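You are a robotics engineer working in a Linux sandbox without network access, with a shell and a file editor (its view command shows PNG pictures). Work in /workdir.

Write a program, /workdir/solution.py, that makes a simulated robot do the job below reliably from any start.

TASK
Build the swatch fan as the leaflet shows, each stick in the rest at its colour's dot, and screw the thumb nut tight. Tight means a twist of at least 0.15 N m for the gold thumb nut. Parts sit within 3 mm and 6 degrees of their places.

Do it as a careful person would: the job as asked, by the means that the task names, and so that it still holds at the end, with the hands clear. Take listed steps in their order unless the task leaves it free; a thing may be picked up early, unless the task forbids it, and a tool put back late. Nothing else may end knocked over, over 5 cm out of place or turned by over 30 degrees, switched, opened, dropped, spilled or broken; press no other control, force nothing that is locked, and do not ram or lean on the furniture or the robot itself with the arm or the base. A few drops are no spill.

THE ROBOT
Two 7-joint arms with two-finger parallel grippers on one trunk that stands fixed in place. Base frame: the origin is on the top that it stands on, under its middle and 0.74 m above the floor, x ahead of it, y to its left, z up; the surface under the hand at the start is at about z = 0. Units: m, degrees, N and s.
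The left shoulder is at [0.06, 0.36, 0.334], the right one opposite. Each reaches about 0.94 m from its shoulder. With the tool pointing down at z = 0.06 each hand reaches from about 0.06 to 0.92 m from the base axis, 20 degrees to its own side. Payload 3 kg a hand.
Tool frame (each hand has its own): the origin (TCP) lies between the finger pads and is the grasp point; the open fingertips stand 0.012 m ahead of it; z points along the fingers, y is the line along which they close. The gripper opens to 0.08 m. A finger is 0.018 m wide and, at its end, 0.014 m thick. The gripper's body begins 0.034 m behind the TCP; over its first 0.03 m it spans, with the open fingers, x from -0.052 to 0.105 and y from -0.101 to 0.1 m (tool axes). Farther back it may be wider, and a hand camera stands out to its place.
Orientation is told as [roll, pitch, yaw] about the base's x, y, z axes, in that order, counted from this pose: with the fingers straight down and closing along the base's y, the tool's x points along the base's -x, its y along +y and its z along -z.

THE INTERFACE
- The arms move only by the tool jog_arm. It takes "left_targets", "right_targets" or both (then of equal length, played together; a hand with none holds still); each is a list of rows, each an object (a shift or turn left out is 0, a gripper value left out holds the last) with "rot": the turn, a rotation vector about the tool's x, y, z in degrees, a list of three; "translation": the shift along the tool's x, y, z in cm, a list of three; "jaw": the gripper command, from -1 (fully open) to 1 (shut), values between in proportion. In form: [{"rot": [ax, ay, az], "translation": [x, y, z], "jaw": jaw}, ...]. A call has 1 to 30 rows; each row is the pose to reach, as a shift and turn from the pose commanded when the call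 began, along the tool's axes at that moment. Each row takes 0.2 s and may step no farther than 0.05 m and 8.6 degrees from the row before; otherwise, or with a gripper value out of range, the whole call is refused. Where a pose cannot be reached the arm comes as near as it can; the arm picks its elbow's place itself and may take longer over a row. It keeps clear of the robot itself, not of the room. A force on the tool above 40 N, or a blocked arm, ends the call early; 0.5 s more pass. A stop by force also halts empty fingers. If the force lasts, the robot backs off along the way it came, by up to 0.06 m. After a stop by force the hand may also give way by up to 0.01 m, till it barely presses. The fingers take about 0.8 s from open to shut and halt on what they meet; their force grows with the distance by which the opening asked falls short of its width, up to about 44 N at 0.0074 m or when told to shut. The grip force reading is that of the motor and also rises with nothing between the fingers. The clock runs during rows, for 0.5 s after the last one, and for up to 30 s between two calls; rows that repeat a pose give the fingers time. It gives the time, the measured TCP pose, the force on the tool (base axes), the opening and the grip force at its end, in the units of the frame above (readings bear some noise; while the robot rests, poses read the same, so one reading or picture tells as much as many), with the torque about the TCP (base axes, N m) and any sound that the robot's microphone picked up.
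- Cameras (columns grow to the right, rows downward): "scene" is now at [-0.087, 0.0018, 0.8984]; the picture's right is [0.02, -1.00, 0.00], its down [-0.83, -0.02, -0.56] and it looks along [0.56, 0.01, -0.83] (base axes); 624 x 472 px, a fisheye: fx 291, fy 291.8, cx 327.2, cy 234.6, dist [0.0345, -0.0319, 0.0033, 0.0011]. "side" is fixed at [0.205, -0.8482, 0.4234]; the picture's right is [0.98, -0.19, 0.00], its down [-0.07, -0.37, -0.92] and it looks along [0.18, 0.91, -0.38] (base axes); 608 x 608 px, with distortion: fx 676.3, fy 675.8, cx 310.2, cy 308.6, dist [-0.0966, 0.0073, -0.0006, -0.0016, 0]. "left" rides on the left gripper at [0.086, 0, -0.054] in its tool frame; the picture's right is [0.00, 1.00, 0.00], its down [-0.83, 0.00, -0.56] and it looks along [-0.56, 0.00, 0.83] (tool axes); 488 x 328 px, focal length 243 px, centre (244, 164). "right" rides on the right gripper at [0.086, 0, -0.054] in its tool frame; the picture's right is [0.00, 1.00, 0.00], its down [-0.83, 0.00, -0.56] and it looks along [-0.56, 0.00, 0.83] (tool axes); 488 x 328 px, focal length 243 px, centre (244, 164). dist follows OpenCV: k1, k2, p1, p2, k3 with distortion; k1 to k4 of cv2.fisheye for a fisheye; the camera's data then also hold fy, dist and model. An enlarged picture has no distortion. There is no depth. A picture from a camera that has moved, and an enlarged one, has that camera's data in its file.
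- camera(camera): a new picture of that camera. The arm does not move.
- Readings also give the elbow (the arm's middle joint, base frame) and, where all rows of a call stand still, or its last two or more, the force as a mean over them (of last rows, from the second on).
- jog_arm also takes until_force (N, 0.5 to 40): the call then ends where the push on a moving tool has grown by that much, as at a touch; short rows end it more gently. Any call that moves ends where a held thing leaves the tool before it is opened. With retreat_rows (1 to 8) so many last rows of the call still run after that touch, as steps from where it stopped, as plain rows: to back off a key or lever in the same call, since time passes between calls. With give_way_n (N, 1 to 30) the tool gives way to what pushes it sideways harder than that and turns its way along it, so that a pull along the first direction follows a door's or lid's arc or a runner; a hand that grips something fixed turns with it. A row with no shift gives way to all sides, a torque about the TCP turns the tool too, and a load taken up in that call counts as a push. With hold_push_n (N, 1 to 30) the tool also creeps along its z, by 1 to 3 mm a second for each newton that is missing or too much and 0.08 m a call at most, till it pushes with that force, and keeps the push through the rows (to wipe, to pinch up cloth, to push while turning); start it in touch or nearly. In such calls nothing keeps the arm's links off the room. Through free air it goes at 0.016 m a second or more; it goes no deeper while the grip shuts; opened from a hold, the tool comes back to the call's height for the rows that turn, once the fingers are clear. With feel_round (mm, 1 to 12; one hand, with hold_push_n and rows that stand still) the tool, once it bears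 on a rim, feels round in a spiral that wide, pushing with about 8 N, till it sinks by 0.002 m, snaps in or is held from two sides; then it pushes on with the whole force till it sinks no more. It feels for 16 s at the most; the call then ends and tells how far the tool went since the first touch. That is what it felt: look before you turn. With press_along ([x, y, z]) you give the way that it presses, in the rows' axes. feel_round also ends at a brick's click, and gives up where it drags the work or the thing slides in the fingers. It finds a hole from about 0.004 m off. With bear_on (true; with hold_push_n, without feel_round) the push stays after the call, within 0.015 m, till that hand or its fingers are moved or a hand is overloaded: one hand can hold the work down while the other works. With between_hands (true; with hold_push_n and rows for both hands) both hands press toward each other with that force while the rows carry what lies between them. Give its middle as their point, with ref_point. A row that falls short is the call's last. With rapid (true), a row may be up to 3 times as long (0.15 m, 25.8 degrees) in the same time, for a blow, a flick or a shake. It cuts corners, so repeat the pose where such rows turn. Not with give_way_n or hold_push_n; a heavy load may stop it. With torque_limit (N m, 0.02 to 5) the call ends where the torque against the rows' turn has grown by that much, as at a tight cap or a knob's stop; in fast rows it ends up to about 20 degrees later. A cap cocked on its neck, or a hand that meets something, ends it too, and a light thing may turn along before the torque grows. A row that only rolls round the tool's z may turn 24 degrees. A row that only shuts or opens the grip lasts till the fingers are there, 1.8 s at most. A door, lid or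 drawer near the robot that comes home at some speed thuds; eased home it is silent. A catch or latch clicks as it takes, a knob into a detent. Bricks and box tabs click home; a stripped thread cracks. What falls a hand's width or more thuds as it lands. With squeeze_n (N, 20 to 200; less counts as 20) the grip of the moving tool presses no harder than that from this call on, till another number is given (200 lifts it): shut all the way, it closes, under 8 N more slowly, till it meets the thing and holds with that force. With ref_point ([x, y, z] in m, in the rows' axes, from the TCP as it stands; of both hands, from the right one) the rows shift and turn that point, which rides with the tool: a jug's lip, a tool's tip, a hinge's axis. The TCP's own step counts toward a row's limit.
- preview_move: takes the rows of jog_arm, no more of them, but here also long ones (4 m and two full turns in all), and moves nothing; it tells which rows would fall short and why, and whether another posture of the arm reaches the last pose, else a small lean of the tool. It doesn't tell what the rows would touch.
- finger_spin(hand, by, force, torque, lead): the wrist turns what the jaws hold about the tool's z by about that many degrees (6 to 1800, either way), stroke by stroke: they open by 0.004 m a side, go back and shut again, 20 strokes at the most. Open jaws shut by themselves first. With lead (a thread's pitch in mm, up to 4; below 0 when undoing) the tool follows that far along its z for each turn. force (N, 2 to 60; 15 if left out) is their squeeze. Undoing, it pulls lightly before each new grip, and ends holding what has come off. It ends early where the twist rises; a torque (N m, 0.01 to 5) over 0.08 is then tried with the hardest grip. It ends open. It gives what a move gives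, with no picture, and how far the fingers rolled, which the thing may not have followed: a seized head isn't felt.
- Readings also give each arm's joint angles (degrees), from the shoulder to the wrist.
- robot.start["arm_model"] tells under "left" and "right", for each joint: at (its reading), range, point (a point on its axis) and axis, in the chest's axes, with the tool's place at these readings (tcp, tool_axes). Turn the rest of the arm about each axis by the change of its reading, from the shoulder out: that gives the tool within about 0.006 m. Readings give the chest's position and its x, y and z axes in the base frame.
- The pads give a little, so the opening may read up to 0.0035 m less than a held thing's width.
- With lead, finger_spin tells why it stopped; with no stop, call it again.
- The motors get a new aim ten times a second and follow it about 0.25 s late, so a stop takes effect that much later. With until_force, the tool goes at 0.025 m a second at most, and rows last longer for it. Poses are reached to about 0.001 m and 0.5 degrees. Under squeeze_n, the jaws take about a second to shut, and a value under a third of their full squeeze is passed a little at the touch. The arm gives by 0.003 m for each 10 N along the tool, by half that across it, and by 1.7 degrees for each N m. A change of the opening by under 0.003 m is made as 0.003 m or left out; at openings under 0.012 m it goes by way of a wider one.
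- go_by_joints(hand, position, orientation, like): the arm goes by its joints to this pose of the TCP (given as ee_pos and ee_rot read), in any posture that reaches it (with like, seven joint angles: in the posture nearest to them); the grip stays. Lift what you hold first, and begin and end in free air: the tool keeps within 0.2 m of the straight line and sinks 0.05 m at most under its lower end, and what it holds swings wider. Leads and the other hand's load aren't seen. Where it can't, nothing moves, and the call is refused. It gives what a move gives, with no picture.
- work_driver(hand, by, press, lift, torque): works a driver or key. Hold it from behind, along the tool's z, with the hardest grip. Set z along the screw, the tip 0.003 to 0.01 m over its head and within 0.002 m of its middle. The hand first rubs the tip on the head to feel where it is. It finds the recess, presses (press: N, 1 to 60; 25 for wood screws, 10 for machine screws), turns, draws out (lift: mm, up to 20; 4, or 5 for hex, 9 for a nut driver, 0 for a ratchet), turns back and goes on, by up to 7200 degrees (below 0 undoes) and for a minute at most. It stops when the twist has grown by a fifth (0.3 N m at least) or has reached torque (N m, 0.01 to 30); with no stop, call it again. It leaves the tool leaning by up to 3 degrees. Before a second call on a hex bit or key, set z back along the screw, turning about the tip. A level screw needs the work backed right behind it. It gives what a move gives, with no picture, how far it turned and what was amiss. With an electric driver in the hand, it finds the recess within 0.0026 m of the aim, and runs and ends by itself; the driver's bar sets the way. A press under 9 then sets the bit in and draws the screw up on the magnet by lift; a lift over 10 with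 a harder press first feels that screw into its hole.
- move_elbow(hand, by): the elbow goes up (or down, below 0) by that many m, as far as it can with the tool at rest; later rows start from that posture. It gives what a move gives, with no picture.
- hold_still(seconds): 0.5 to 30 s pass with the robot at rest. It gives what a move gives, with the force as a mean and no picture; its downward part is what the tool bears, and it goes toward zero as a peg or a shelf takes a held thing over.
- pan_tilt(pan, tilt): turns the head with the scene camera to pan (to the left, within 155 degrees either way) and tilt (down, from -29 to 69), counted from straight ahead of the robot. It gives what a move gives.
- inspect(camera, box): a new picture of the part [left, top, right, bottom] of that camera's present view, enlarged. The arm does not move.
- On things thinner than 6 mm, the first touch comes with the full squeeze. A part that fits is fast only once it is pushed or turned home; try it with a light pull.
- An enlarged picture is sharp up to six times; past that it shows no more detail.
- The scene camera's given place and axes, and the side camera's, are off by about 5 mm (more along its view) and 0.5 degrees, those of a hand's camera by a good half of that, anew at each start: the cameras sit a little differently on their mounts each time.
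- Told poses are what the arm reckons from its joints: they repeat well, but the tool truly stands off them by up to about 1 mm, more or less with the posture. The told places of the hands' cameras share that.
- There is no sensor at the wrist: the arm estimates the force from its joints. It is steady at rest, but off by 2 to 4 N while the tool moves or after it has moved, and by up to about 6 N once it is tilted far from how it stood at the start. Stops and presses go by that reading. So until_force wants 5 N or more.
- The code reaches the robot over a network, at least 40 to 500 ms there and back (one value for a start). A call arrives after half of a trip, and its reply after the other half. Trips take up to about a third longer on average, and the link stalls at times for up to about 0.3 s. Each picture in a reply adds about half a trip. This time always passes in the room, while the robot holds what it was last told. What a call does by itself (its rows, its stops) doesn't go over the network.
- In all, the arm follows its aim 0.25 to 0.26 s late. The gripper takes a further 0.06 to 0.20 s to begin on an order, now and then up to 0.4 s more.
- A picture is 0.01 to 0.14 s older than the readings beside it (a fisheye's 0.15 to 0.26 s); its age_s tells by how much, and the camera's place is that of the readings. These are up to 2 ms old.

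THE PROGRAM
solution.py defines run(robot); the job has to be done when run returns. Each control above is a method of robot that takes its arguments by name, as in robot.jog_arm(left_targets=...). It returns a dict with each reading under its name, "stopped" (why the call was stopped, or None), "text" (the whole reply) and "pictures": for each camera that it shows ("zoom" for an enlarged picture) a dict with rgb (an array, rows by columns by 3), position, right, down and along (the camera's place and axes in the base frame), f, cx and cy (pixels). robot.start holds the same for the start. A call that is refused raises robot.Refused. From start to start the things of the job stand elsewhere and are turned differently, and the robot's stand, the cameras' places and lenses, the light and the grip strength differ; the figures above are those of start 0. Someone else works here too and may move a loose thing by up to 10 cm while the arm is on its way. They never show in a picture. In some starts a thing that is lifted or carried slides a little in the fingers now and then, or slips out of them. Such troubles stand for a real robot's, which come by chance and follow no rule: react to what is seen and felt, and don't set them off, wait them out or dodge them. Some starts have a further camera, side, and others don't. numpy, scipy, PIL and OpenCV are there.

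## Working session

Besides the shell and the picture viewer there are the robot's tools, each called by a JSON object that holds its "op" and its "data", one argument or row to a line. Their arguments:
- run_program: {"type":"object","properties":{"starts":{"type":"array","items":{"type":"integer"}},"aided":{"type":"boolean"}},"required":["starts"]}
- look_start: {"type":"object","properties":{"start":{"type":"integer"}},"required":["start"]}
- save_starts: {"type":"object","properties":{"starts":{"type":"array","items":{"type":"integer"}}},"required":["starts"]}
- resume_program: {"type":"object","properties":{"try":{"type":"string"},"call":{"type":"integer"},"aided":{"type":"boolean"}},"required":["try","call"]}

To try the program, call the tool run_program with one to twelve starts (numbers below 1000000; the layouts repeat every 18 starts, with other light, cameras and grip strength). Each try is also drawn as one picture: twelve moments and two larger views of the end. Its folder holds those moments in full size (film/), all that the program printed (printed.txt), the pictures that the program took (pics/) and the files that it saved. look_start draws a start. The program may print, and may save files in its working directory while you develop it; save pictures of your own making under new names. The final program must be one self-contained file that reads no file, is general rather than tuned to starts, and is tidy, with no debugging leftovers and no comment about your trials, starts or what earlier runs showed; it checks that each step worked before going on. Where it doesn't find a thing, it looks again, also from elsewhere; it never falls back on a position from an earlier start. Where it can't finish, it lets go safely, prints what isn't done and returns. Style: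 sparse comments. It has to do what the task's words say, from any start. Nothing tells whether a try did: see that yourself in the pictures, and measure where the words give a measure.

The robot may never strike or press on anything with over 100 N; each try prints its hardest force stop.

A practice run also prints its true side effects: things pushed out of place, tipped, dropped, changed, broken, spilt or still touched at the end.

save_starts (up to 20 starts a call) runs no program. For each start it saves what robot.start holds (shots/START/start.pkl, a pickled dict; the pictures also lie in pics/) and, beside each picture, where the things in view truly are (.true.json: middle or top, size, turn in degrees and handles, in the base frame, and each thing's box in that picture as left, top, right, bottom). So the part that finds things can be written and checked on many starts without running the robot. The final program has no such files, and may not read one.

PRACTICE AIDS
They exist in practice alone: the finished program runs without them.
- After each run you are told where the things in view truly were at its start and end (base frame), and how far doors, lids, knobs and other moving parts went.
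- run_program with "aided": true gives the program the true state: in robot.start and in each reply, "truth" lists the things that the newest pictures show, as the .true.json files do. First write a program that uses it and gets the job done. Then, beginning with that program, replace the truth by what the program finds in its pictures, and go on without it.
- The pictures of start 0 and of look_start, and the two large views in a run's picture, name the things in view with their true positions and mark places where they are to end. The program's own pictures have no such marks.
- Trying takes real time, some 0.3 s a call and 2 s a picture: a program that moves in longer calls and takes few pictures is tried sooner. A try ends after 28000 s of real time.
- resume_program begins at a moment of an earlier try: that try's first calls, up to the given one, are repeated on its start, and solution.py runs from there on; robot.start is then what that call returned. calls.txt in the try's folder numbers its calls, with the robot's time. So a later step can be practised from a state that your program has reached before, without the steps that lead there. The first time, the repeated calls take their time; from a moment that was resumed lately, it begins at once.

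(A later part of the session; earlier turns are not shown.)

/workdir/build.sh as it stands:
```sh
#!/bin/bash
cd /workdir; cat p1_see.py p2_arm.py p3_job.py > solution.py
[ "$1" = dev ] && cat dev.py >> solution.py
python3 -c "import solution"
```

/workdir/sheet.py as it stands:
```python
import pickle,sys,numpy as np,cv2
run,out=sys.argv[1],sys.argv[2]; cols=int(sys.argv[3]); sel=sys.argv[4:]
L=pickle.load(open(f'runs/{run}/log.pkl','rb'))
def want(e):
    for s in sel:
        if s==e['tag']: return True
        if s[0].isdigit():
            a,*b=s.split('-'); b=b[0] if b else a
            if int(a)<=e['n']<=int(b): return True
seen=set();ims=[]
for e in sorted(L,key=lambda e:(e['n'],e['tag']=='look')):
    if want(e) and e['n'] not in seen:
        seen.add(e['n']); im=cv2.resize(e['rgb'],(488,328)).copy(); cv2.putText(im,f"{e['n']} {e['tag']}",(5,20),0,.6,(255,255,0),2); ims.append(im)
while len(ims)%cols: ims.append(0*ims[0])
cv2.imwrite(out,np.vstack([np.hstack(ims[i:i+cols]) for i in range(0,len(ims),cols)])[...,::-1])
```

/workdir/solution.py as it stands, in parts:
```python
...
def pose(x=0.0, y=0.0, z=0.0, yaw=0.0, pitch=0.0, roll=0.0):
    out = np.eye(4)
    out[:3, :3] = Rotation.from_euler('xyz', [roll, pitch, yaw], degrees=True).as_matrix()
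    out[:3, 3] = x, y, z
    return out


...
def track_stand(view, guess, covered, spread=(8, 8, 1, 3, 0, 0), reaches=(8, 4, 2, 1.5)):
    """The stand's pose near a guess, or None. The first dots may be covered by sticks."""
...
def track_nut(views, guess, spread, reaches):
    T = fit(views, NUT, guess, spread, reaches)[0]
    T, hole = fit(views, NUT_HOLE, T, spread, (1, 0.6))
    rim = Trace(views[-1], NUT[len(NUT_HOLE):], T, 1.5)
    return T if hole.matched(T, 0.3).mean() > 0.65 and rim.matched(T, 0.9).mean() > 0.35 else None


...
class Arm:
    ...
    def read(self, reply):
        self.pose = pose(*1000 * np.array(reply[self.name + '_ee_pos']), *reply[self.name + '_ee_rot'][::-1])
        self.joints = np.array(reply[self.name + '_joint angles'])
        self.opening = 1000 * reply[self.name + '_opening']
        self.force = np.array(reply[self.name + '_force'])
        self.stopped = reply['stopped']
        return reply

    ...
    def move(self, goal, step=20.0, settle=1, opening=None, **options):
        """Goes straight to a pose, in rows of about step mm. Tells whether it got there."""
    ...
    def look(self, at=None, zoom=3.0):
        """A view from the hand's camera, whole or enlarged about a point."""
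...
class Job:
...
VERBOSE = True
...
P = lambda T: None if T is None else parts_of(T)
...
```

```bash
cd /workdir && cat runs/014_start3/printed.txt | cut -c1-700; rm m0.png; python3 sheet.py 014_start3 m0.png 4 0-999
```

```text
  # 7 go_by_joints REFUSED it found no way there; nothing moved
  # 8 jog_arm left 412.0 [0.2803, -0.3688, 0.1149] [-0.1, -0.1, 180.0]  F [0.2, 0.3, 1.5] 0.0152 0.0 None
  # 9 jog_arm left 413.7 [0.2805, -0.3687, 0.115] [-0.1, 0.0, -180.0]  F [0.3, 0.5, 1.5] 0.0382 0.2 None
   nut 11 [ 275.59 -381.35   19.46] in hand [  6.93  11.84 -95.46]
  # 12 jog_arm left 416.9 [0.2759, -0.381, 0.0451] [-0.1, 0.0, -180.0]  F [-0.9, 0.7, 3.2] 0.0382 0.1 None
   nut 13 [ 276.98 -381.01   21.72] in hand [  0.59  -0.58 -23.26]
  # 14 jog_arm left 420.5 [0.2768, -0.3813, 0.0227] [-0.1, 0.0, -180.0]  F [-0.3, 0.1, 3.3] 0.0382 0.1 None
   nut 15 [ 276.82 -381.23   21.59] in hand [ 1.65 -0.79 -1.03]
  # 16 jog_arm left 422.4 [0.2768, -0.3814, 0.0229] [-0.1, 0.0, -180.0]  F [-0.3, -0.1, 3.4] 0.0238 32.3 None
  # 17 jog_arm left 424.3 [0.2774, -0.3807, 0.0596] [-0.1, 0.0, -180.0]  F [0.3, 0.2, 0.0] 0.0238 33.2 None
   nut 18 [ 277.91 -381.25   58.66] in hand [ 1.17 -0.36 -0.84]
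  # 19 jog_arm left 426.1 [0.2767, -0.3808, 0.1152] [-0.1, -0.1, -179.9]  F [-0.2, 0.1, -1.4] 0.0238 33.0 None
   stand 23 [264.   -46.65  -0.2    6.02   0.     0.  ]
  # 24 jog_arm left 433.4 [0.2637, -0.0767, 0.0801] [-0.1, -0.1, -90.1]  F [-0.4, 0.1, 1.5] 0.0238 32.6 None
   stand 25 [264.23 -46.77  -0.61   5.95   0.     0.  ]
tip [0.1 1.2 0. ] 0.7124868313853611
  # 27 jog_arm left 438.3 [0.2645, -0.0458, 0.0759] [-0.1, -0.1, -90.1]  F [-0.8, -0.6, 1.5] 0.0238 32.8 None
   nut 28 [265.19 -45.83  75.47] in hand [ 0.53 -0.36 -0.44]
  # 29 jog_arm left 441.5 [0.2644, -0.0456, 0.0702] [-0.1, -0.1, -90.1]  F [-0.8, 0.2, 4.0] 0.0238 33.2 stopped in row 11 (left hand): the force on the tool changed by as much as was asked; the commanded pose now lies on the row's line, as far along as the tool got
   nut 30 [265.28 -46.14  69.1 ] in hand [ 1.14 -0.34 -0.81]
  # 31 finger_spin left 504.8 [0.2615, -0.0409, 0.0699] [-0.3, -0.4, 88.5]  F [-0.8, 0.1, 1.1] 0.0374 0.0 None
     TEXT fingers rolled: 1080.0 | strokes: 7
['stopped', 'text', 't', 'left_ee_pos', 'left_ee_rot', 'left_force', 'left_mean force', 'left_ft_torque', 'left_opening', 'left_grasp_force', 'left_joint angles', 'left_elbow', 'right_ee_pos', 'right_ee_rot', 'right_force', 'right_mean force', 'right_ft_torque', 'right_opening', 'right_grasp_force', 'right_joint angles', 'right_elbow', 'chest position', 'chest axes', 'head pan, tilt', 'fingers rolled', 'strokes', 'pictures']
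  # 34 finger_spin left 565.5 [0.2615, -0.0335, 0.0691] [-0.7, 0.0, 58.5]  F [-0.7, 0.0, 1.1] 0.0374 0.1 None
     TEXT fingers rolled: 930.0 | strokes: 6
['stopped', 'text', 't', 'left_ee_pos', 'left_ee_rot', 'left_force', 'left_mean force', 'left_ft_torque', 'left_opening', 'left_grasp_force', 'left_joint angles', 'left_elbow', 'right_ee_pos', 'right_ee_rot', 'right_force', 'right_mean force', 'right_ft_torque', 'right_opening', 'right_grasp_force', 'right_joint angles', 'right_elbow', 'chest position', 'chest axes', 'head pan, tilt', 'fingers rolled', 'strokes', 'pictures']
  # 37 finger_spin left 619.4 [0.2615, -0.0313, 0.0683] [-0.1, -0.1, -94.6]  F [-0.8, 1.2, 0.2] 0.0371 0.0 the twist at the wrist rose to the torque asked for
     TEXT fingers rolled: 389.0 | strokes: 6 | stopped: the twist at the wrist rose to the torque asked for
['stopped', 'text', 't', 'left_ee_pos', 'left_ee_rot', 'left_force', 'left_mean force', 'left_ft_torque', 'left_opening', 'left_grasp_force', 'left_joint angles', 'left_elbow', 'right_ee_pos', 'right_ee_rot', 'right_force', 'right_mean force', 'right_ft_torque', 'right_opening', 'right_grasp_force', 'right_joint angles', 'right_elbow', 'chest position', 'chest axes', 'head pan, tilt', 'fingers rolled', 'strokes', 'pictures']
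  # 40 finger_spin left 633.8 [0.261, -0.0307, 0.068] [-0.1, -0.1, -129.1]  F [-0.8, 1.3, 1.0] 0.0367 0.1 the twist at the wrist rose to the torque asked for
     TEXT fingers rolled: 29.0 | strokes: 2 | stopped: the twist at the wrist rose to the torque asked for
['stopped', 'text', 't', 'left_ee_pos', 'left_ee_rot', 'left_force', 'left_mean force', 'left_ft_torque', 'left_opening', 'left_grasp_force', 'left_joint angles', 'left_elbow', 'right_ee_pos', 'right_ee_rot', 'right_force', 'right_mean force', 'right_ft_torque', 'right_opening', 'right_grasp_force', 'right_joint angles', 'right_elbow', 'chest position', 'chest axes', 'head pan, tilt', 'fingers rolled', 'strokes', 'pictures']
  # 43 finger_spin left 674.8 [0.2624, -0.0302, 0.0691] [-0.2, 0.6, -36.7]  F [-1.1, -0.2, 1.9] 0.0371 0.1 the twist at the wrist rose to the torque asked for
     TEXT fingers rolled: 264.0 | strokes: 5 | stopped: the twist at the wrist rose to the torque asked for
['stopped', 'text', 't', 'left_ee_pos', 'left_ee_rot', 'left_force', 'left_mean force', 'left_ft_torque', 'left_opening', 'left_grasp_force', 'left_joint angles', 'left_elbow', 'right_ee_pos', 'right_ee_rot', 'right_force', 'right_mean force', 'right_ft_torque', 'right_opening', 'right_grasp_force', 'right_joint angles', 'right_elbow', 'chest position', 'chest axes', 'head pan, tilt', 'fingers rolled', 'strokes', 'pictures']
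```

View /workdir/m0.png

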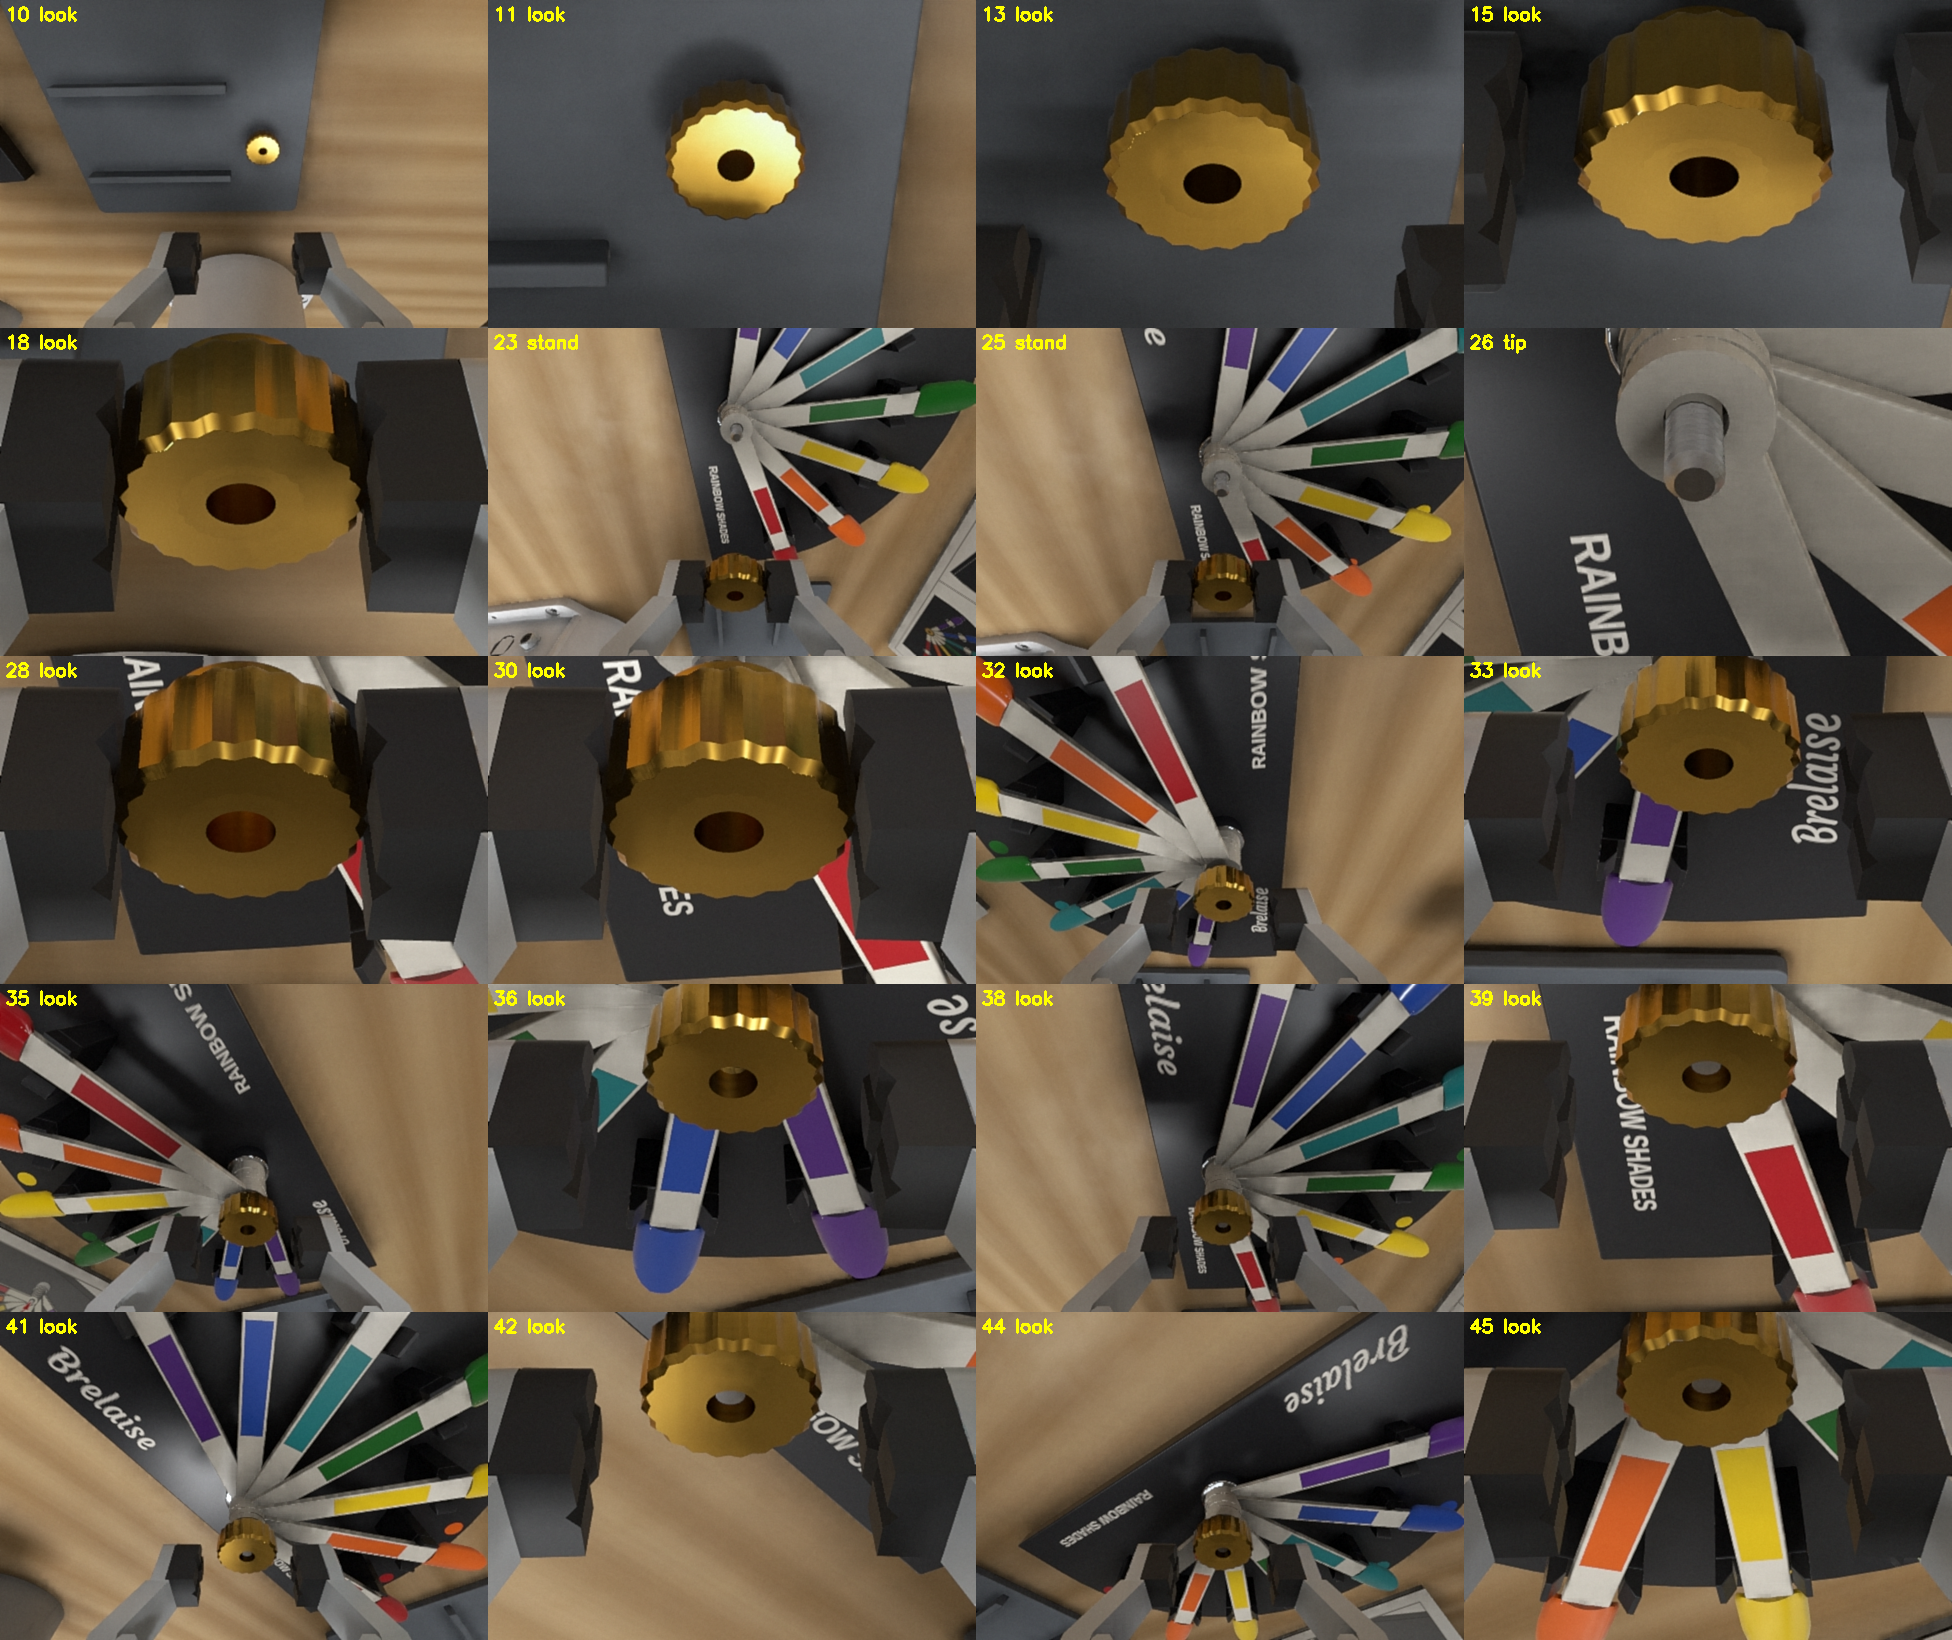

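```bash
cd /workdir
grep -n finger_spin runs/014_start3/calls.txt | head -1; cat > exp1.py <<'E'
def _run(robot):
    global VERBOSE; VERBOSE=False
    j=Job(robot); j.seated=7; arm=j.arms[0]
    arm.correction=pose(-1.11,1.4,1.79,-0.09,0.03,0.02); arm.calibrated=True
    j.places={'nut':pose(281,-369,22),'stand':pose(264.3,-45.7,0,6)}
    print(arm.joints)
    def raw(turn,down,n,settle=1,jaw=None,**kw):
        rows=[dict(rot=[0,0,turn*min(k,n)/n],translation=[0,0,down/10*min(k,n)/n],**({} if jaw is None else dict(jaw=jaw))) for k in range(1,n+1+settle)]
        r=arm.read(robot.jog_arm(left_targets=rows,**kw)); arm.aim=arm.pose
        print(SPY.n,r['t'],turn,P(arm.pose)[:4],'q7',arm.joints[6],'F',arm.force,'T',r['left_ft_torque'],arm.opening,r['left_grasp_force'],(r['stopped'] or '')[:90])
        return r
    def see():
        v=arm.look(); S=track_stand(v,j.places['stand'],7,(4,4,1,3,0,0))
        if S is not None: j.places['stand']=S
        v=arm.look(arm.pose[:3,3],4)
        N=track_nut([v],pose(*j.places['stand'][:2,3],see.z),(.5,.5,2,0,0,0),(3,2))
        if N is not None: see.z=N[2,3]
        print('      stand',None if S is None else P(S)[:4],'nut',None if N is None else N[:3,3])
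    see.z=69
    for k in range(3): raw(50,.2,7,torque_limit=.15)
    raw(0,0,1,3,jaw=.15); see()
    raw(-260,0,11); raw(0,8,3)
    for k in range(16):
        raw(0,0,1,3,jaw=1)
        r=raw(240,.8,29,torque_limit=.1)
        if r['stopped']: break
        raw(0,0,1,3,jaw=.15); see()
        raw(-240,0,11); raw(0,-.8,1)
    see()
    for k in range(10): raw(3,0,2,3)
    see()
    raw(0,0,1,3,jaw=.15); see()
E
./build.sh dev; cat exp1.py >> solution.py
```

```text
313:313 504.8 s finger_spin
```

{"op": "resume_program", "data": {
  "try": "014_start3",
  "call": 312
}}

```text
start 3: the program ran to its end; ended at 480 s after 29 calls; force stops 0; side effects: none; picture: runs/015_start3/film.png
truly, at the start (base frame, m): swatch stand middle [0.316, -0.042, 0.028], turned -84.0 degrees; purple display stick middle [0.324, 0.211, 0.019], turned -93.0 degrees; blue display stick middle [0.285, -0.303, 0.019], turned -89.0 degrees; teal display stick middle [0.286, -0.345, 0.019], turned -89.0 degrees; green display stick middle [0.328, 0.294, 0.019], turned -93.0 degrees; yellow display stick middle [0.322, 0.169, 0.019], turned -93.0 degrees; orange display stick middle [0.285, -0.261, 0.019], turned -89.0 degrees; red display stick middle [0.326, 0.252, 0.019], turned -93.0 degrees; gold thumb nut middle [0.275, -0.381, 0.015], turned 102.0 degrees; swatch fan leaflet middle [0.562, -0.161, 0.133], turned -86.0 degrees; parts board middle [0.286, -0.324, 0.009], turned -89.0 degrees
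truly, at the end (base frame, m): swatch stand middle [0.316, -0.041, 0.028], turned -84.0 degrees; purple display stick middle [0.272, 0.012, 0.026], turned -9.0 degrees; blue display stick middle [0.296, 0.003, 0.029], turned -34.0 degrees; teal display stick middle [0.314, -0.015, 0.032], turned -59.0 degrees; green display stick middle [0.322, -0.039, 0.035], turned -84.0 degrees; yellow display stick middle [0.32, -0.065, 0.038], turned -109.0 degrees; orange display stick middle [0.306, -0.087, 0.041], turned -134.0 degrees; red display stick middle [0.284, -0.102, 0.044], turned -159.0 degrees; gold thumb nut middle [0.263, -0.046, 0.058], turned 10.0 degrees; parts board middle [0.286, -0.324, 0.009], turned -89.0 degrees; parts board middle [0.326, 0.231, 0.009], turned -93.0 degrees; swatch fan leaflet middle [0.562, -0.161, 0.133], turned -86.0 degrees
[ 61.8  16.    1.3 145.6  -1.6  18.5 -25.5]
3 444.5 50 [ 264.3  -45.4   69.7 -139.6] q7 -69.5 F [1.  0.7 1.8] T [-0.11, 0.14, 0.03] 23.8 32.8 
4 446.8 50 [264.1 -45.6  70.3 170.3] q7 -112.5 F [-0.4  0.2  1. ] T [-0.12, 0.05, 0.02] 23.8 32.8 
5 449.0 50 [264.1 -46.4  70.1 120. ] q7 -156.8 F [ 0.3 -2.5  3.5] T [-0.25, 0.13, -0.1] 23.8 32.7 
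6 451.3 0 [264.  -46.3  70.1 120.3] q7 -156.7 F [0.8 0.8 1.4] T [-0.19, 0.13, -0.13] 33.5 0.0 
      stand None nut None
9 455.1 -260 [264.5 -45.6  69.   20.1] q7 72.0 F [0.  1.4 1.4] T [-0.2, 0.04, -0.02] 33.5 0.0 
10 456.6 0 [264.5 -45.3  61.5  19.9] q7 71.0 F [-0.3  0.8  1.8] T [-0.26, -0.07, -0.11] 33.5 0.1 
11 458.3 0 [264.5 -45.5  61.6  19.9] q7 71.0 F [-0.2  0.3  2.2] T [-0.29, -0.07, -0.09] 24.2 32.6 
  # 12 jog_arm left 459.4 [0.2646, -0.0455, 0.0616] [0.2, 0.1, 17.4]  F [-0.1, 0.9, 2.4] 0.0242 32.7 stopped in row 2 (left hand): the torque grew by the amount asked; the commanded pose is now the measured one
12 459.4 240 [264.6 -45.5  61.6  17.4] q7 69.1 F [-0.1  0.9  2.4] T [-0.16, 0.06, 0.02] 24.2 32.7 stopped in row 2 (left hand): the torque grew by the amount asked; the commanded pose is n
      stand [264.08 -46.24  -0.78   5.84] nut None
15 461.6 3 [264.6 -45.6  61.6  14.5] q7 66.6 F [-0.4  1.3  1.9] T [-0.22, 0.01, -0.01] 24.2 32.9 
16 463.2 3 [264.6 -45.7  61.6  11.4] q7 64.0 F [-0.8  1.3  1.6] T [-0.29, -0.04, 0.0] 24.2 32.2 
17 464.9 3 [264.6 -45.7  61.6   8.2] q7 61.2 F [-0.6  1.1  2.9] T [-0.31, 0.02, 0.05] 24.2 33.0 
18 466.6 3 [264.6 -45.8  61.6   5.3] q7 58.8 F [-1.5  1.4  2. ] T [-0.31, -0.05, 0.02] 24.2 33.1 
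19 468.2 3 [264.5 -45.8  61.4   2.4] q7 56.3 F [-1.7  1.6  2.3] T [-0.34, -0.15, -0.01] 24.2 33.2 
20 469.9 3 [264.5 -45.8  61.4  -0.7] q7 53.7 F [-0.3  0.8  0.9] T [-0.27, -0.02, -0.06] 24.2 32.7 
21 471.6 3 [264.5 -45.9  61.4  -3.7] q7 51.1 F [-0.4  1.9  1.4] T [-0.32, -0.02, -0.1] 24.2 33.1 
22 473.3 3 [264.5 -46.   61.4  -7. ] q7 48.4 F [-0.2 -1.6  1.3] T [-0.22, -0.04, 0.0] 24.2 32.4 
23 475.0 3 [264.5 -46.   61.4  -9.7] q7 46.1 F [ 0.1 -2.1  1.8] T [-0.11, -0.05, -0.01] 24.2 32.8 
24 476.7 3 [264.5 -46.1  61.4 -12.8] q7 43.5 F [-1.  -2.5  1.1] T [-0.19, 0.02, 0.1] 24.2 33.2 
      stand [264.15 -46.28  -0.61   5.83] nut None
27 479.1 0 [264.3 -45.3  61.6 -12.8] q7 43.5 F [-0.6  0.3  0.3] T [-0.16, -0.02, 0.02] 33.9 0.1 
      stand [264.15 -46.44  -0.51   5.83] nut None
```

```bash
cd /workdir && cat runs/015_start3/printed.txt | cut -c1-250
```

```text
[ 61.8  16.    1.3 145.6  -1.6  18.5 -25.5]
3 444.5 50 [ 264.3  -45.4   69.7 -139.6] q7 -69.5 F [1.  0.7 1.8] T [-0.11, 0.14, 0.03] 23.8 32.8 
4 446.8 50 [264.1 -45.6  70.3 170.3] q7 -112.5 F [-0.4  0.2  1. ] T [-0.12, 0.05, 0.02] 23.8 32.8 
5 449.0 50 [264.1 -46.4  70.1 120. ] q7 -156.8 F [ 0.3 -2.5  3.5] T [-0.25, 0.13, -0.1] 23.8 32.7 
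6 451.3 0 [264.  -46.3  70.1 120.3] q7 -156.7 F [0.8 0.8 1.4] T [-0.19, 0.13, -0.13] 33.5 0.0 
      stand None nut None
9 455.1 -260 [264.5 -45.6  69.   20.1] q7 72.0 F [0.  1.4 1.4] T [-0.2, 0.04, -0.02] 33.5 0.0 
10 456.6 0 [264.5 -45.3  61.5  19.9] q7 71.0 F [-0.3  0.8  1.8] T [-0.26, -0.07, -0.11] 33.5 0.1 
11 458.3 0 [264.5 -45.5  61.6  19.9] q7 71.0 F [-0.2  0.3  2.2] T [-0.29, -0.07, -0.09] 24.2 32.6 
  # 12 jog_arm left 459.4 [0.2646, -0.0455, 0.0616] [0.2, 0.1, 17.4]  F [-0.1, 0.9, 2.4] 0.0242 32.7 stopped in row 2 (left hand): the torque grew by the amount asked; the commanded pose is now the measured one
12 459.4 240 [264.6 -45.5  61.6  17.4] q7 69.1 F [-0.1  0.9  2.4] T [-0.16, 0.06, 0.02] 24.2 32.7 stopped in row 2 (left hand): the torque grew by the amount asked; the commanded pose is n
      stand [264.08 -46.24  -0.78   5.84] nut None
15 461.6 3 [264.6 -45.6  61.6  14.5] q7 66.6 F [-0.4  1.3  1.9] T [-0.22, 0.01, -0.01] 24.2 32.9 
16 463.2 3 [264.6 -45.7  61.6  11.4] q7 64.0 F [-0.8  1.3  1.6] T [-0.29, -0.04, 0.0] 24.2 32.2 
17 464.9 3 [264.6 -45.7  61.6   8.2] q7 61.2 F [-0.6  1.1  2.9] T [-0.31, 0.02, 0.05] 24.2 33.0 
18 466.6 3 [264.6 -45.8  61.6   5.3] q7 58.8 F [-1.5  1.4  2. ] T [-0.31, -0.05, 0.02] 24.2 33.1 
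19 468.2 3 [264.5 -45.8  61.4   2.4] q7 56.3 F [-1.7  1.6  2.3] T [-0.34, -0.15, -0.01] 24.2 33.2 
20 469.9 3 [264.5 -45.8  61.4  -0.7] q7 53.7 F [-0.3  0.8  0.9] T [-0.27, -0.02, -0.06] 24.2 32.7 
21 471.6 3 [264.5 -45.9  61.4  -3.7] q7 51.1 F [-0.4  1.9  1.4] T [-0.32, -0.02, -0.1] 24.2 33.1 
22 473.3 3 [264.5 -46.   61.4  -7. ] q7 48.4 F [-0.2 -1.6  1.3] T [-0.22, -0.04, 0.0] 24.2 32.4 
23 475.0 3 [264.5 -46.   61.4  -9.7] q7 46.1 F [ 0.1 -2.1  1.8] T [-0.11, -0.05, -0.01] 24.2 32.8 
24 476.7 3 [264.5 -46.1  61.4 -12.8] q7 43.5 F [-1.  -2.5  1.1] T [-0.19, 0.02, 0.1] 24.2 33.2 
      stand [264.15 -46.28  -0.61   5.83] nut None
27 479.1 0 [264.3 -45.3  61.6 -12.8] q7 43.5 F [-0.6  0.3  0.3] T [-0.16, -0.02, 0.02] 33.9 0.1 
      stand [264.15 -46.44  -0.51   5.83] nut None
```

```bash
cd /workdir && python3 - <<'E'
s=open('exp1.py').read()
a=s.index('    see.z=69')
s=s[:a]+'''    see.z=65
    def tz(n=6): return np.array([robot.hold_still(seconds=.5)['left_ft_torque'][2] for _ in range(n)])
    C=pose(264.2,-45.8,60.5,30)
    for k in range(16):
        arm.move(C,48)
        raw(0,0,1,3,jaw=1)
        r=raw(200,.6,25,torque_limit=.25)
        if r['stopped']: break
        raw(0,0,1,3,jaw=.15); see()
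        raw(-200,0,9)
    see(); print(tz())
    print([t for t in robot.camera(camera='left').get('truth',[]) if 'nut' in t['name'] or 'stand' in t['name']])
    for k in range(8): raw(2,0,2,1); print(tz()); see()
    raw(0,0,1,3,jaw=.15); print(tz()); see()
'''
open('exp1.py','w').write(s)
E
./build.sh dev; cat exp1.py >> solution.py
```

```text
(no output)
```

{"op": "resume_program", "data": {
  "try": "015_start3",
  "call": 339,
  "aided": true
}}

```text
start 3: the program ran to its end; ended at 723 s after 165 calls; force stops 0; side effects: none; picture: runs/016_start3/film.png
truly, at the start (base frame, m): swatch stand middle [0.316, -0.042, 0.028], turned -84.0 degrees; purple display stick middle [0.324, 0.211, 0.019], turned -93.0 degrees; blue display stick middle [0.285, -0.303, 0.019], turned -89.0 degrees; teal display stick middle [0.286, -0.345, 0.019], turned -89.0 degrees; green display stick middle [0.328, 0.294, 0.019], turned -93.0 degrees; yellow display stick middle [0.322, 0.169, 0.019], turned -93.0 degrees; orange display stick middle [0.285, -0.261, 0.019], turned -89.0 degrees; red display stick middle [0.326, 0.252, 0.019], turned -93.0 degrees; gold thumb nut middle [0.275, -0.381, 0.015], turned 102.0 degrees; swatch fan leaflet middle [0.562, -0.161, 0.133], turned -86.0 degrees; parts board middle [0.286, -0.324, 0.009], turned -89.0 degrees
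truly, at the end (base frame, m): swatch stand middle [0.317, -0.041, 0.028], turned -85.0 degrees; purple display stick middle [0.273, 0.013, 0.026], turned -10.0 degrees; blue display stick middle [0.297, 0.003, 0.029], turned -35.0 degrees; teal display stick middle [0.315, -0.015, 0.032], turned -59.0 degrees; green display stick middle [0.323, -0.04, 0.035], turned -85.0 degrees; yellow display stick middle [0.32, -0.065, 0.038], turned -110.0 degrees; orange display stick middle [0.306, -0.087, 0.041], turned -135.0 degrees; red display stick middle [0.284, -0.101, 0.044], turned -161.0 degrees; gold thumb nut middle [0.264, -0.046, 0.052], turned 20.0 degrees; parts board middle [0.286, -0.324, 0.009], turned -89.0 degrees; parts board middle [0.326, 0.231, 0.009], turned -93.0 degrees; swatch fan leaflet middle [0.562, -0.161, 0.133], turned -86.0 degrees
 
74 629.7 0 [264.3 -45.7  59.7  29.6] q7 78.3 F [-1.6  0.7  0.2] T [-0.16, 0.0, -0.06] 24.2 33.1 
  # 75 jog_arm left 635.3 [0.2641, -0.0461, 0.0593] [-0.2, -0.2, -106.1]  F [0.2, -0.3, 0.2] 0.0238 33.4 stopped in row 18 (left hand): the torque grew by the amount asked; the commanded pose is now the measured one
75 635.3 200 [ 264.1  -46.1   59.3 -106.1] q7 -38.2 F [ 0.2 -0.3  0.2] T [-0.12, 0.01, -0.08] 23.8 33.4 stopped in row 18 (left hand): the torque grew by the amount asked; the commanded pose is 
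      stand None nut [265.04 -45.54  58.01]
[-0.05 -0.09 -0.02 -0.04  0.04  0.06]
[{'name': 'swatch stand', 'centre': [0.317, -0.041, 0.028], 'size': [0.284, 0.178, 0.057], 'yaw': -85.0, 'tilt': 0, 'foot_top_z': [0.0, 0.057]}, {'name': 'gold thumb nut', 'centre': [0.264, -0.046, 0.052], 'size': [0.025, 0.025, 0.014], 'yaw': 34.0, 'tilt': 0, 'foot_top_z': [0.045, 0.059]}]
85 644.5 2 [ 264.1  -46.    59.3 -107.6] q7 -39.1 F [-0.1  0.   1.4] T [-0.17, -0.06, 0.11] 23.8 32.7 
[0.03 0.04 0.01 0.   0.   0.02]
      stand None nut [265.15 -45.56  57.93]
94 653.5 2 [ 264.1  -46.    59.3 -109.4] q7 -40.9 F [-1.1 -0.8  1.1] T [-0.07, 0.02, 0.2] 23.8 33.0 
[0.13 0.06 0.07 0.09 0.02 0.04]
      stand None nut [265.12 -45.65  58.18]
103 662.3 2 [ 264.1  -46.    59.3 -111.7] q7 -42.5 F [-0.7  0.2  1.4] T [-0.21, -0.03, 0.13] 23.8 33.4 
[0.06 0.02 0.   0.   0.   0.  ]
      stand None nut [265.38 -45.8   57.95]
112 671.2 2 [ 264.1  -46.    59.3 -113.4] q7 -43.9 F [-1.1  0.1  1.3] T [-0.08, -0.12, 0.21] 23.8 33.3 
[0.11 0.07 0.05 0.04 0.05 0.04]
      stand None nut [265.12 -45.76  58.2 ]
121 679.9 2 [ 264.1  -46.    59.3 -115.5] q7 -45.6 F [0.1 1.3 1.3] T [-0.18, -0.04, 0.17] 23.8 32.5 
[0.12 0.09 0.04 0.04 0.03 0.02]
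      stand None nut [265.08 -45.91  57.88]
130 688.8 2 [ 264.1  -46.    59.3 -117.4] q7 -47.8 F [-1.2  0.6  0.4] T [-0.22, -0.1, 0.32] 23.8 33.4 
[0.16 0.17 0.12 0.14 0.13 0.11]
      stand None nut [265.25 -45.7   57.72]
139 697.5 2 [ 264.1  -46.    59.3 -119.4] q7 -49.5 F [-0.8  0.1  2.2] T [-0.12, 0.09, 0.3] 23.8 32.8 
[0.17 0.12 0.09 0.09 0.04 0.08]
      stand None nut [265.2  -45.82  58.06]
148 706.5 2 [ 264.1  -46.    59.3 -121.5] q7 -51.1 F [ 0.  -0.4  1.2] T [-0.12, -0.09, 0.25] 23.8 33.3 
[0.17 0.1  0.09 0.11 0.07 0.07]
      stand None nut [265.11 -45.74  58.01]
157 715.9 0 [ 264.1  -45.9   59.3 -121.8] q7 -51.4 F [ 0.  -0.4  1.2] T [-0.11, -0.05, -0.03] 33.9 0.1 
[-0.04 -0.04 -0.03 -0.04 -0.03 -0.03]
      stand None nut [265.14 -45.67  58.1 ]
```

```bash
cd /workdir && cat runs/016_start3/printed.txt | grep -v '^  #' | cut -c1-650 | grep -v ' -200 \| 0 \[' 
```

```text
[ 75.   17.8 -10.  145.1   9.7  17.7  43.5]
5 490.6 200 [ 263.1  -46.2   59.8 -170.2] q7 -92.5 F [-3.4  0.9  0.9] T [-0.06, 0.13, 0.02] 23.8 32.7 
      stand None nut [265.09 -46.27  63.55]
12 504.4 200 [ 263.6  -45.6   60.3 -170.5] q7 -92.2 F [-2.7  1.1  1.3] T [-0.11, 0.03, 0.02] 24.2 33.2 
      stand None nut [265.12 -45.76  63.06]
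19 518.0 200 [ 264.2  -45.5   60.  -170.2] q7 -92.6 F [-0.5  0.7 -0.1] T [-0.15, 0.07, -0.05] 24.2 33.3 
      stand None nut [264.95 -45.92  62.29]
26 534.5 200 [ 264.   -46.    59.4 -169.9] q7 -92.6 F [-0.9  0.1  1.5] T [-0.16, 0.04, 0.1] 23.8 33.3 
      stand None nut [265.16 -46.13  61.76]
33 552.0 200 [ 263.8  -46.    59.5 -170.3] q7 -92.7 F [-0.6  0.7  1.4] T [-0.2, -0.05, 0.05] 24.2 33.3 
      stand None nut [265.24 -46.18  61.68]
40 565.6 200 [ 263.6  -46.    59.9 -170. ] q7 -92.1 F [-0.9 -0.2  1.3] T [-0.14, 0.0, 0.01] 24.2 33.4 
      stand None nut [265.17 -46.2   60.84]
47 579.3 200 [ 263.2  -45.6   59.6 -170.6] q7 -92.2 F [-4.1  2.4  1.2] T [-0.17, -0.19, -0.03] 23.8 33.2 
      stand None nut [264.93 -45.68  60.45]
54 593.9 200 [ 263.2  -45.4   59.7 -170.8] q7 -92.0 F [-4.5  2.2  0.3] T [-0.1, -0.1, 0.03] 24.2 33.1 
      stand None nut [264.96 -45.73  59.99]
61 608.3 200 [ 263.1  -45.4   60.2 -170.4] q7 -92.8 F [-3.   1.4  1.5] T [-0.18, 0.09, -0.04] 24.2 33.4 
      stand None nut [264.93 -45.59  59.03]
68 621.8 200 [ 264.1  -45.7   59.3 -170.8] q7 -92.9 F [-3.7  0.9  1. ] T [-0.19, -0.05, -0.03] 23.8 33.4 
      stand None nut [264.86 -45.74  58.24]
75 635.3 200 [ 264.1  -46.1   59.3 -106.1] q7 -38.2 F [ 0.2 -0.3  0.2] T [-0.12, 0.01, -0.08] 23.8 33.4 stopped in row 18 (left hand): the torque grew by the amount asked; the commanded pose is 
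      stand None nut [265.04 -45.54  58.01]
[-0.05 -0.09 -0.02 -0.04  0.04  0.06]
[{'name': 'swatch stand', 'centre': [0.317, -0.041, 0.028], 'size': [0.284, 0.178, 0.057], 'yaw': -85.0, 'tilt': 0, 'foot_top_z': [0.0, 0.057]}, {'name': 'gold thumb nut', 'centre': [0.264, -0.046, 0.052], 'size': [0.025, 0.025, 0.014], 'yaw': 34.0, 'tilt': 0, 'foot_top_z': [0.045, 0.059]}]
85 644.5 2 [ 264.1  -46.    59.3 -107.6] q7 -39.1 F [-0.1  0.   1.4] T [-0.17, -0.06, 0.11] 23.8 32.7 
[0.03 0.04 0.01 0.   0.   0.02]
      stand None nut [265.15 -45.56  57.93]
94 653.5 2 [ 264.1  -46.    59.3 -109.4] q7 -40.9 F [-1.1 -0.8  1.1] T [-0.07, 0.02, 0.2] 23.8 33.0 
[0.13 0.06 0.07 0.09 0.02 0.04]
      stand None nut [265.12 -45.65  58.18]
103 662.3 2 [ 264.1  -46.    59.3 -111.7] q7 -42.5 F [-0.7  0.2  1.4] T [-0.21, -0.03, 0.13] 23.8 33.4 
[0.06 0.02 0.   0.   0.   0.  ]
      stand None nut [265.38 -45.8   57.95]
112 671.2 2 [ 264.1  -46.    59.3 -113.4] q7 -43.9 F [-1.1  0.1  1.3] T [-0.08, -0.12, 0.21] 23.8 33.3 
[0.11 0.07 0.05 0.04 0.05 0.04]
      stand None nut [265.12 -45.76  58.2 ]
121 679.9 2 [ 264.1  -46.    59.3 -115.5] q7 -45.6 F [0.1 1.3 1.3] T [-0.18, -0.04, 0.17] 23.8 32.5 
[0.12 0.09 0.04 0.04 0.03 0.02]
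      stand None nut [265.08 -45.91  57.88]
130 688.8 2 [ 264.1  -46.    59.3 -117.4] q7 -47.8 F [-1.2  0.6  0.4] T [-0.22, -0.1, 0.32] 23.8 33.4 
[0.16 0.17 0.12 0.14 0.13 0.11]
      stand None nut [265.25 -45.7   57.72]
139 697.5 2 [ 264.1  -46.    59.3 -119.4] q7 -49.5 F [-0.8  0.1  2.2] T [-0.12, 0.09, 0.3] 23.8 32.8 
[0.17 0.12 0.09 0.09 0.04 0.08]
      stand None nut [265.2  -45.82  58.06]
148 706.5 2 [ 264.1  -46.    59.3 -121.5] q7 -51.1 F [ 0.  -0.4  1.2] T [-0.12, -0.09, 0.25] 23.8 33.3 
[0.17 0.1  0.09 0.11 0.07 0.07]
      stand None nut [265.11 -45.74  58.01]
[-0.04 -0.04 -0.03 -0.04 -0.03 -0.03]
      stand None nut [265.14 -45.67  58.1 ]
```

```bash
cd /workdir && grep -n "635.3" runs/016_start3/calls.txt; python3 - <<'E'
s=open('exp1.py').read()
a=s.index('    C=pose(')
s=s[:a]+'''    def tr():
        T={t['name']:t for t in robot.camera(camera='left').get('truth',[])}
        print('       truth',[(n[:6],T[n]['centre'],T[n]['yaw']) for n in ('swatch stand','gold thumb nut','red display stick','orange display stick') if n in T])
    for k in range(22): raw(5,0,2,0); tr()
    raw(0,0,1,3,jaw=.15); print(tz()); tr()
'''
open('exp1.py','w').write(s)
E
./build.sh dev; cat exp1.py >> solution.py
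```

```text
414:414 635.3 s jog_arm
```

{"op": "resume_program", "data": {
  "try": "016_start3",
  "call": 414,
  "aided": true
}}

```text
start 3: the program ran to its end; ended at 674 s after 54 calls; force stops 0; side effects: none; picture: runs/017_start3/film.png
truly, at the start (base frame, m): swatch stand middle [0.316, -0.042, 0.028], turned -84.0 degrees; purple display stick middle [0.324, 0.211, 0.019], turned -93.0 degrees; blue display stick middle [0.285, -0.303, 0.019], turned -89.0 degrees; teal display stick middle [0.286, -0.345, 0.019], turned -89.0 degrees; green display stick middle [0.328, 0.294, 0.019], turned -93.0 degrees; yellow display stick middle [0.322, 0.169, 0.019], turned -93.0 degrees; orange display stick middle [0.285, -0.261, 0.019], turned -89.0 degrees; red display stick middle [0.326, 0.252, 0.019], turned -93.0 degrees; gold thumb nut middle [0.275, -0.381, 0.015], turned 102.0 degrees; swatch fan leaflet middle [0.562, -0.161, 0.133], turned -86.0 degrees; parts board middle [0.286, -0.324, 0.009], turned -89.0 degrees
truly, at the end (base frame, m): swatch stand middle [0.317, -0.041, 0.028], turned -85.0 degrees; purple display stick middle [0.273, 0.013, 0.026], turned -10.0 degrees; blue display stick middle [0.297, 0.003, 0.029], turned -35.0 degrees; teal display stick middle [0.315, -0.015, 0.032], turned -59.0 degrees; green display stick middle [0.323, -0.04, 0.035], turned -85.0 degrees; yellow display stick middle [0.32, -0.066, 0.038], turned -110.0 degrees; orange display stick middle [0.306, -0.087, 0.041], turned -135.0 degrees; red display stick middle [0.284, -0.101, 0.044], turned -161.0 degrees; gold thumb nut middle [0.264, -0.046, 0.052], turned 16.0 degrees; parts board middle [0.286, -0.324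, 0.009], turned -89.0 degrees; parts board middle [0.326, 0.231, 0.009], turned -93.0 degrees; swatch fan leaflet middle [0.562, -0.161, 0.133], turned -86.0 degrees
ruth [('swatch', [0.317, -0.041, 0.028], -85.0), ('gold t', [0.264, -0.046, 0.052], 18.0), ('red di', [0.284, -0.101, 0.044], -161.0), ('orange', [0.306, -0.088, 0.041], -135.0)]
33 657.2 5 [264.1 -45.8  59.7 174.6] q7 -105.1 F [ 0.   0.3 -0.2] T [-0.1, 0.1, 0.39] 23.8 33.0 
       truth [('swatch', [0.317, -0.041, 0.028], -85.0), ('gold t', [0.264, -0.046, 0.052], 17.0), ('red di', [0.284, -0.101, 0.044], -161.0), ('orange', [0.306, -0.088, 0.041], -135.0)]
35 658.5 5 [264.4 -45.9  59.7 169.6] q7 -109.3 F [-0.5  0.   1.5] T [-0.08, -0.08, 0.22] 24.2 33.3 
       truth [('swatch', [0.317, -0.041, 0.028], -85.0), ('gold t', [0.264, -0.046, 0.052], 17.0), ('red di', [0.284, -0.101, 0.044], -161.0), ('orange', [0.306, -0.088, 0.041], -135.0)]
37 659.8 5 [264.4 -45.9  59.7 164.3] q7 -113.7 F [-1.1  1.7  2.4] T [-0.22, -0.08, 0.16] 24.2 32.4 
       truth [('swatch', [0.317, -0.041, 0.028], -85.0), ('gold t', [0.264, -0.046, 0.052], 17.0), ('red di', [0.284, -0.101, 0.044], -161.0), ('orange', [0.306, -0.087, 0.041], -135.0)]
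39 661.1 5 [264.4 -45.9  59.7 159.1] q7 -120.2 F [-0.9 -0.2  0.5] T [-0.19, -0.05, 0.04] 23.8 32.6 
       truth [('swatch', [0.317, -0.041, 0.028], -85.0), ('gold t', [0.264, -0.046, 0.052], 17.0), ('red di', [0.284, -0.101, 0.044], -161.0), ('orange', [0.306, -0.087, 0.041], -135.0)]
41 662.5 5 [264.3 -46.   59.7 154.1] q7 -124.3 F [-0.1  0.6  0.9] T [-0.15, -0.08, 0.13] 23.8 33.0 
       truth [('swatch', [0.317, -0.041, 0.028], -85.0), ('gold t', [0.264, -0.046, 0.052], 17.0), ('red di', [0.284, -0.101, 0.044], -161.0), ('orange', [0.306, -0.087, 0.041], -135.0)]
43 663.9 5 [264.5 -46.1  59.7 149.8] q7 -127.9 F [-0.5  0.1  1.6] T [0.05, -0.1, 0.22] 23.8 33.4 
       truth [('swatch', [0.317, -0.041, 0.028], -85.0), ('gold t', [0.264, -0.046, 0.052], 17.0), ('red di', [0.284, -0.101, 0.044], -161.0), ('orange', [0.306, -0.087, 0.041], -135.0)]
45 665.2 5 [264.4 -46.1  59.7 144.8] q7 -132.1 F [-0.8  0.3  0.1] T [-0.19, -0.05, 0.44] 23.8 32.9 
       truth [('swatch', [0.317, -0.041, 0.028], -85.0), ('gold t', [0.264, -0.046, 0.052], 16.0), ('red di', [0.284, -0.101, 0.044], -161.0), ('orange', [0.306, -0.087, 0.041], -135.0)]
47 667.1 0 [264.4 -46.1  59.7 144.1] q7 -132.5 F [-1.2  1.9  0.1] T [-0.3, -0.04, 0.05] 33.9 0.0 
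[0.05 0.05 0.05 0.05 0.05 0.05]
       truth [('swatch', [0.317, -0.041, 0.028], -85.0), ('gold t', [0.264, -0.046, 0.052], 16.0), ('red di', [0.284, -0.101, 0.044], -161.0), ('orange', [0.306, -0.087, 0.041], -135.0)]
```

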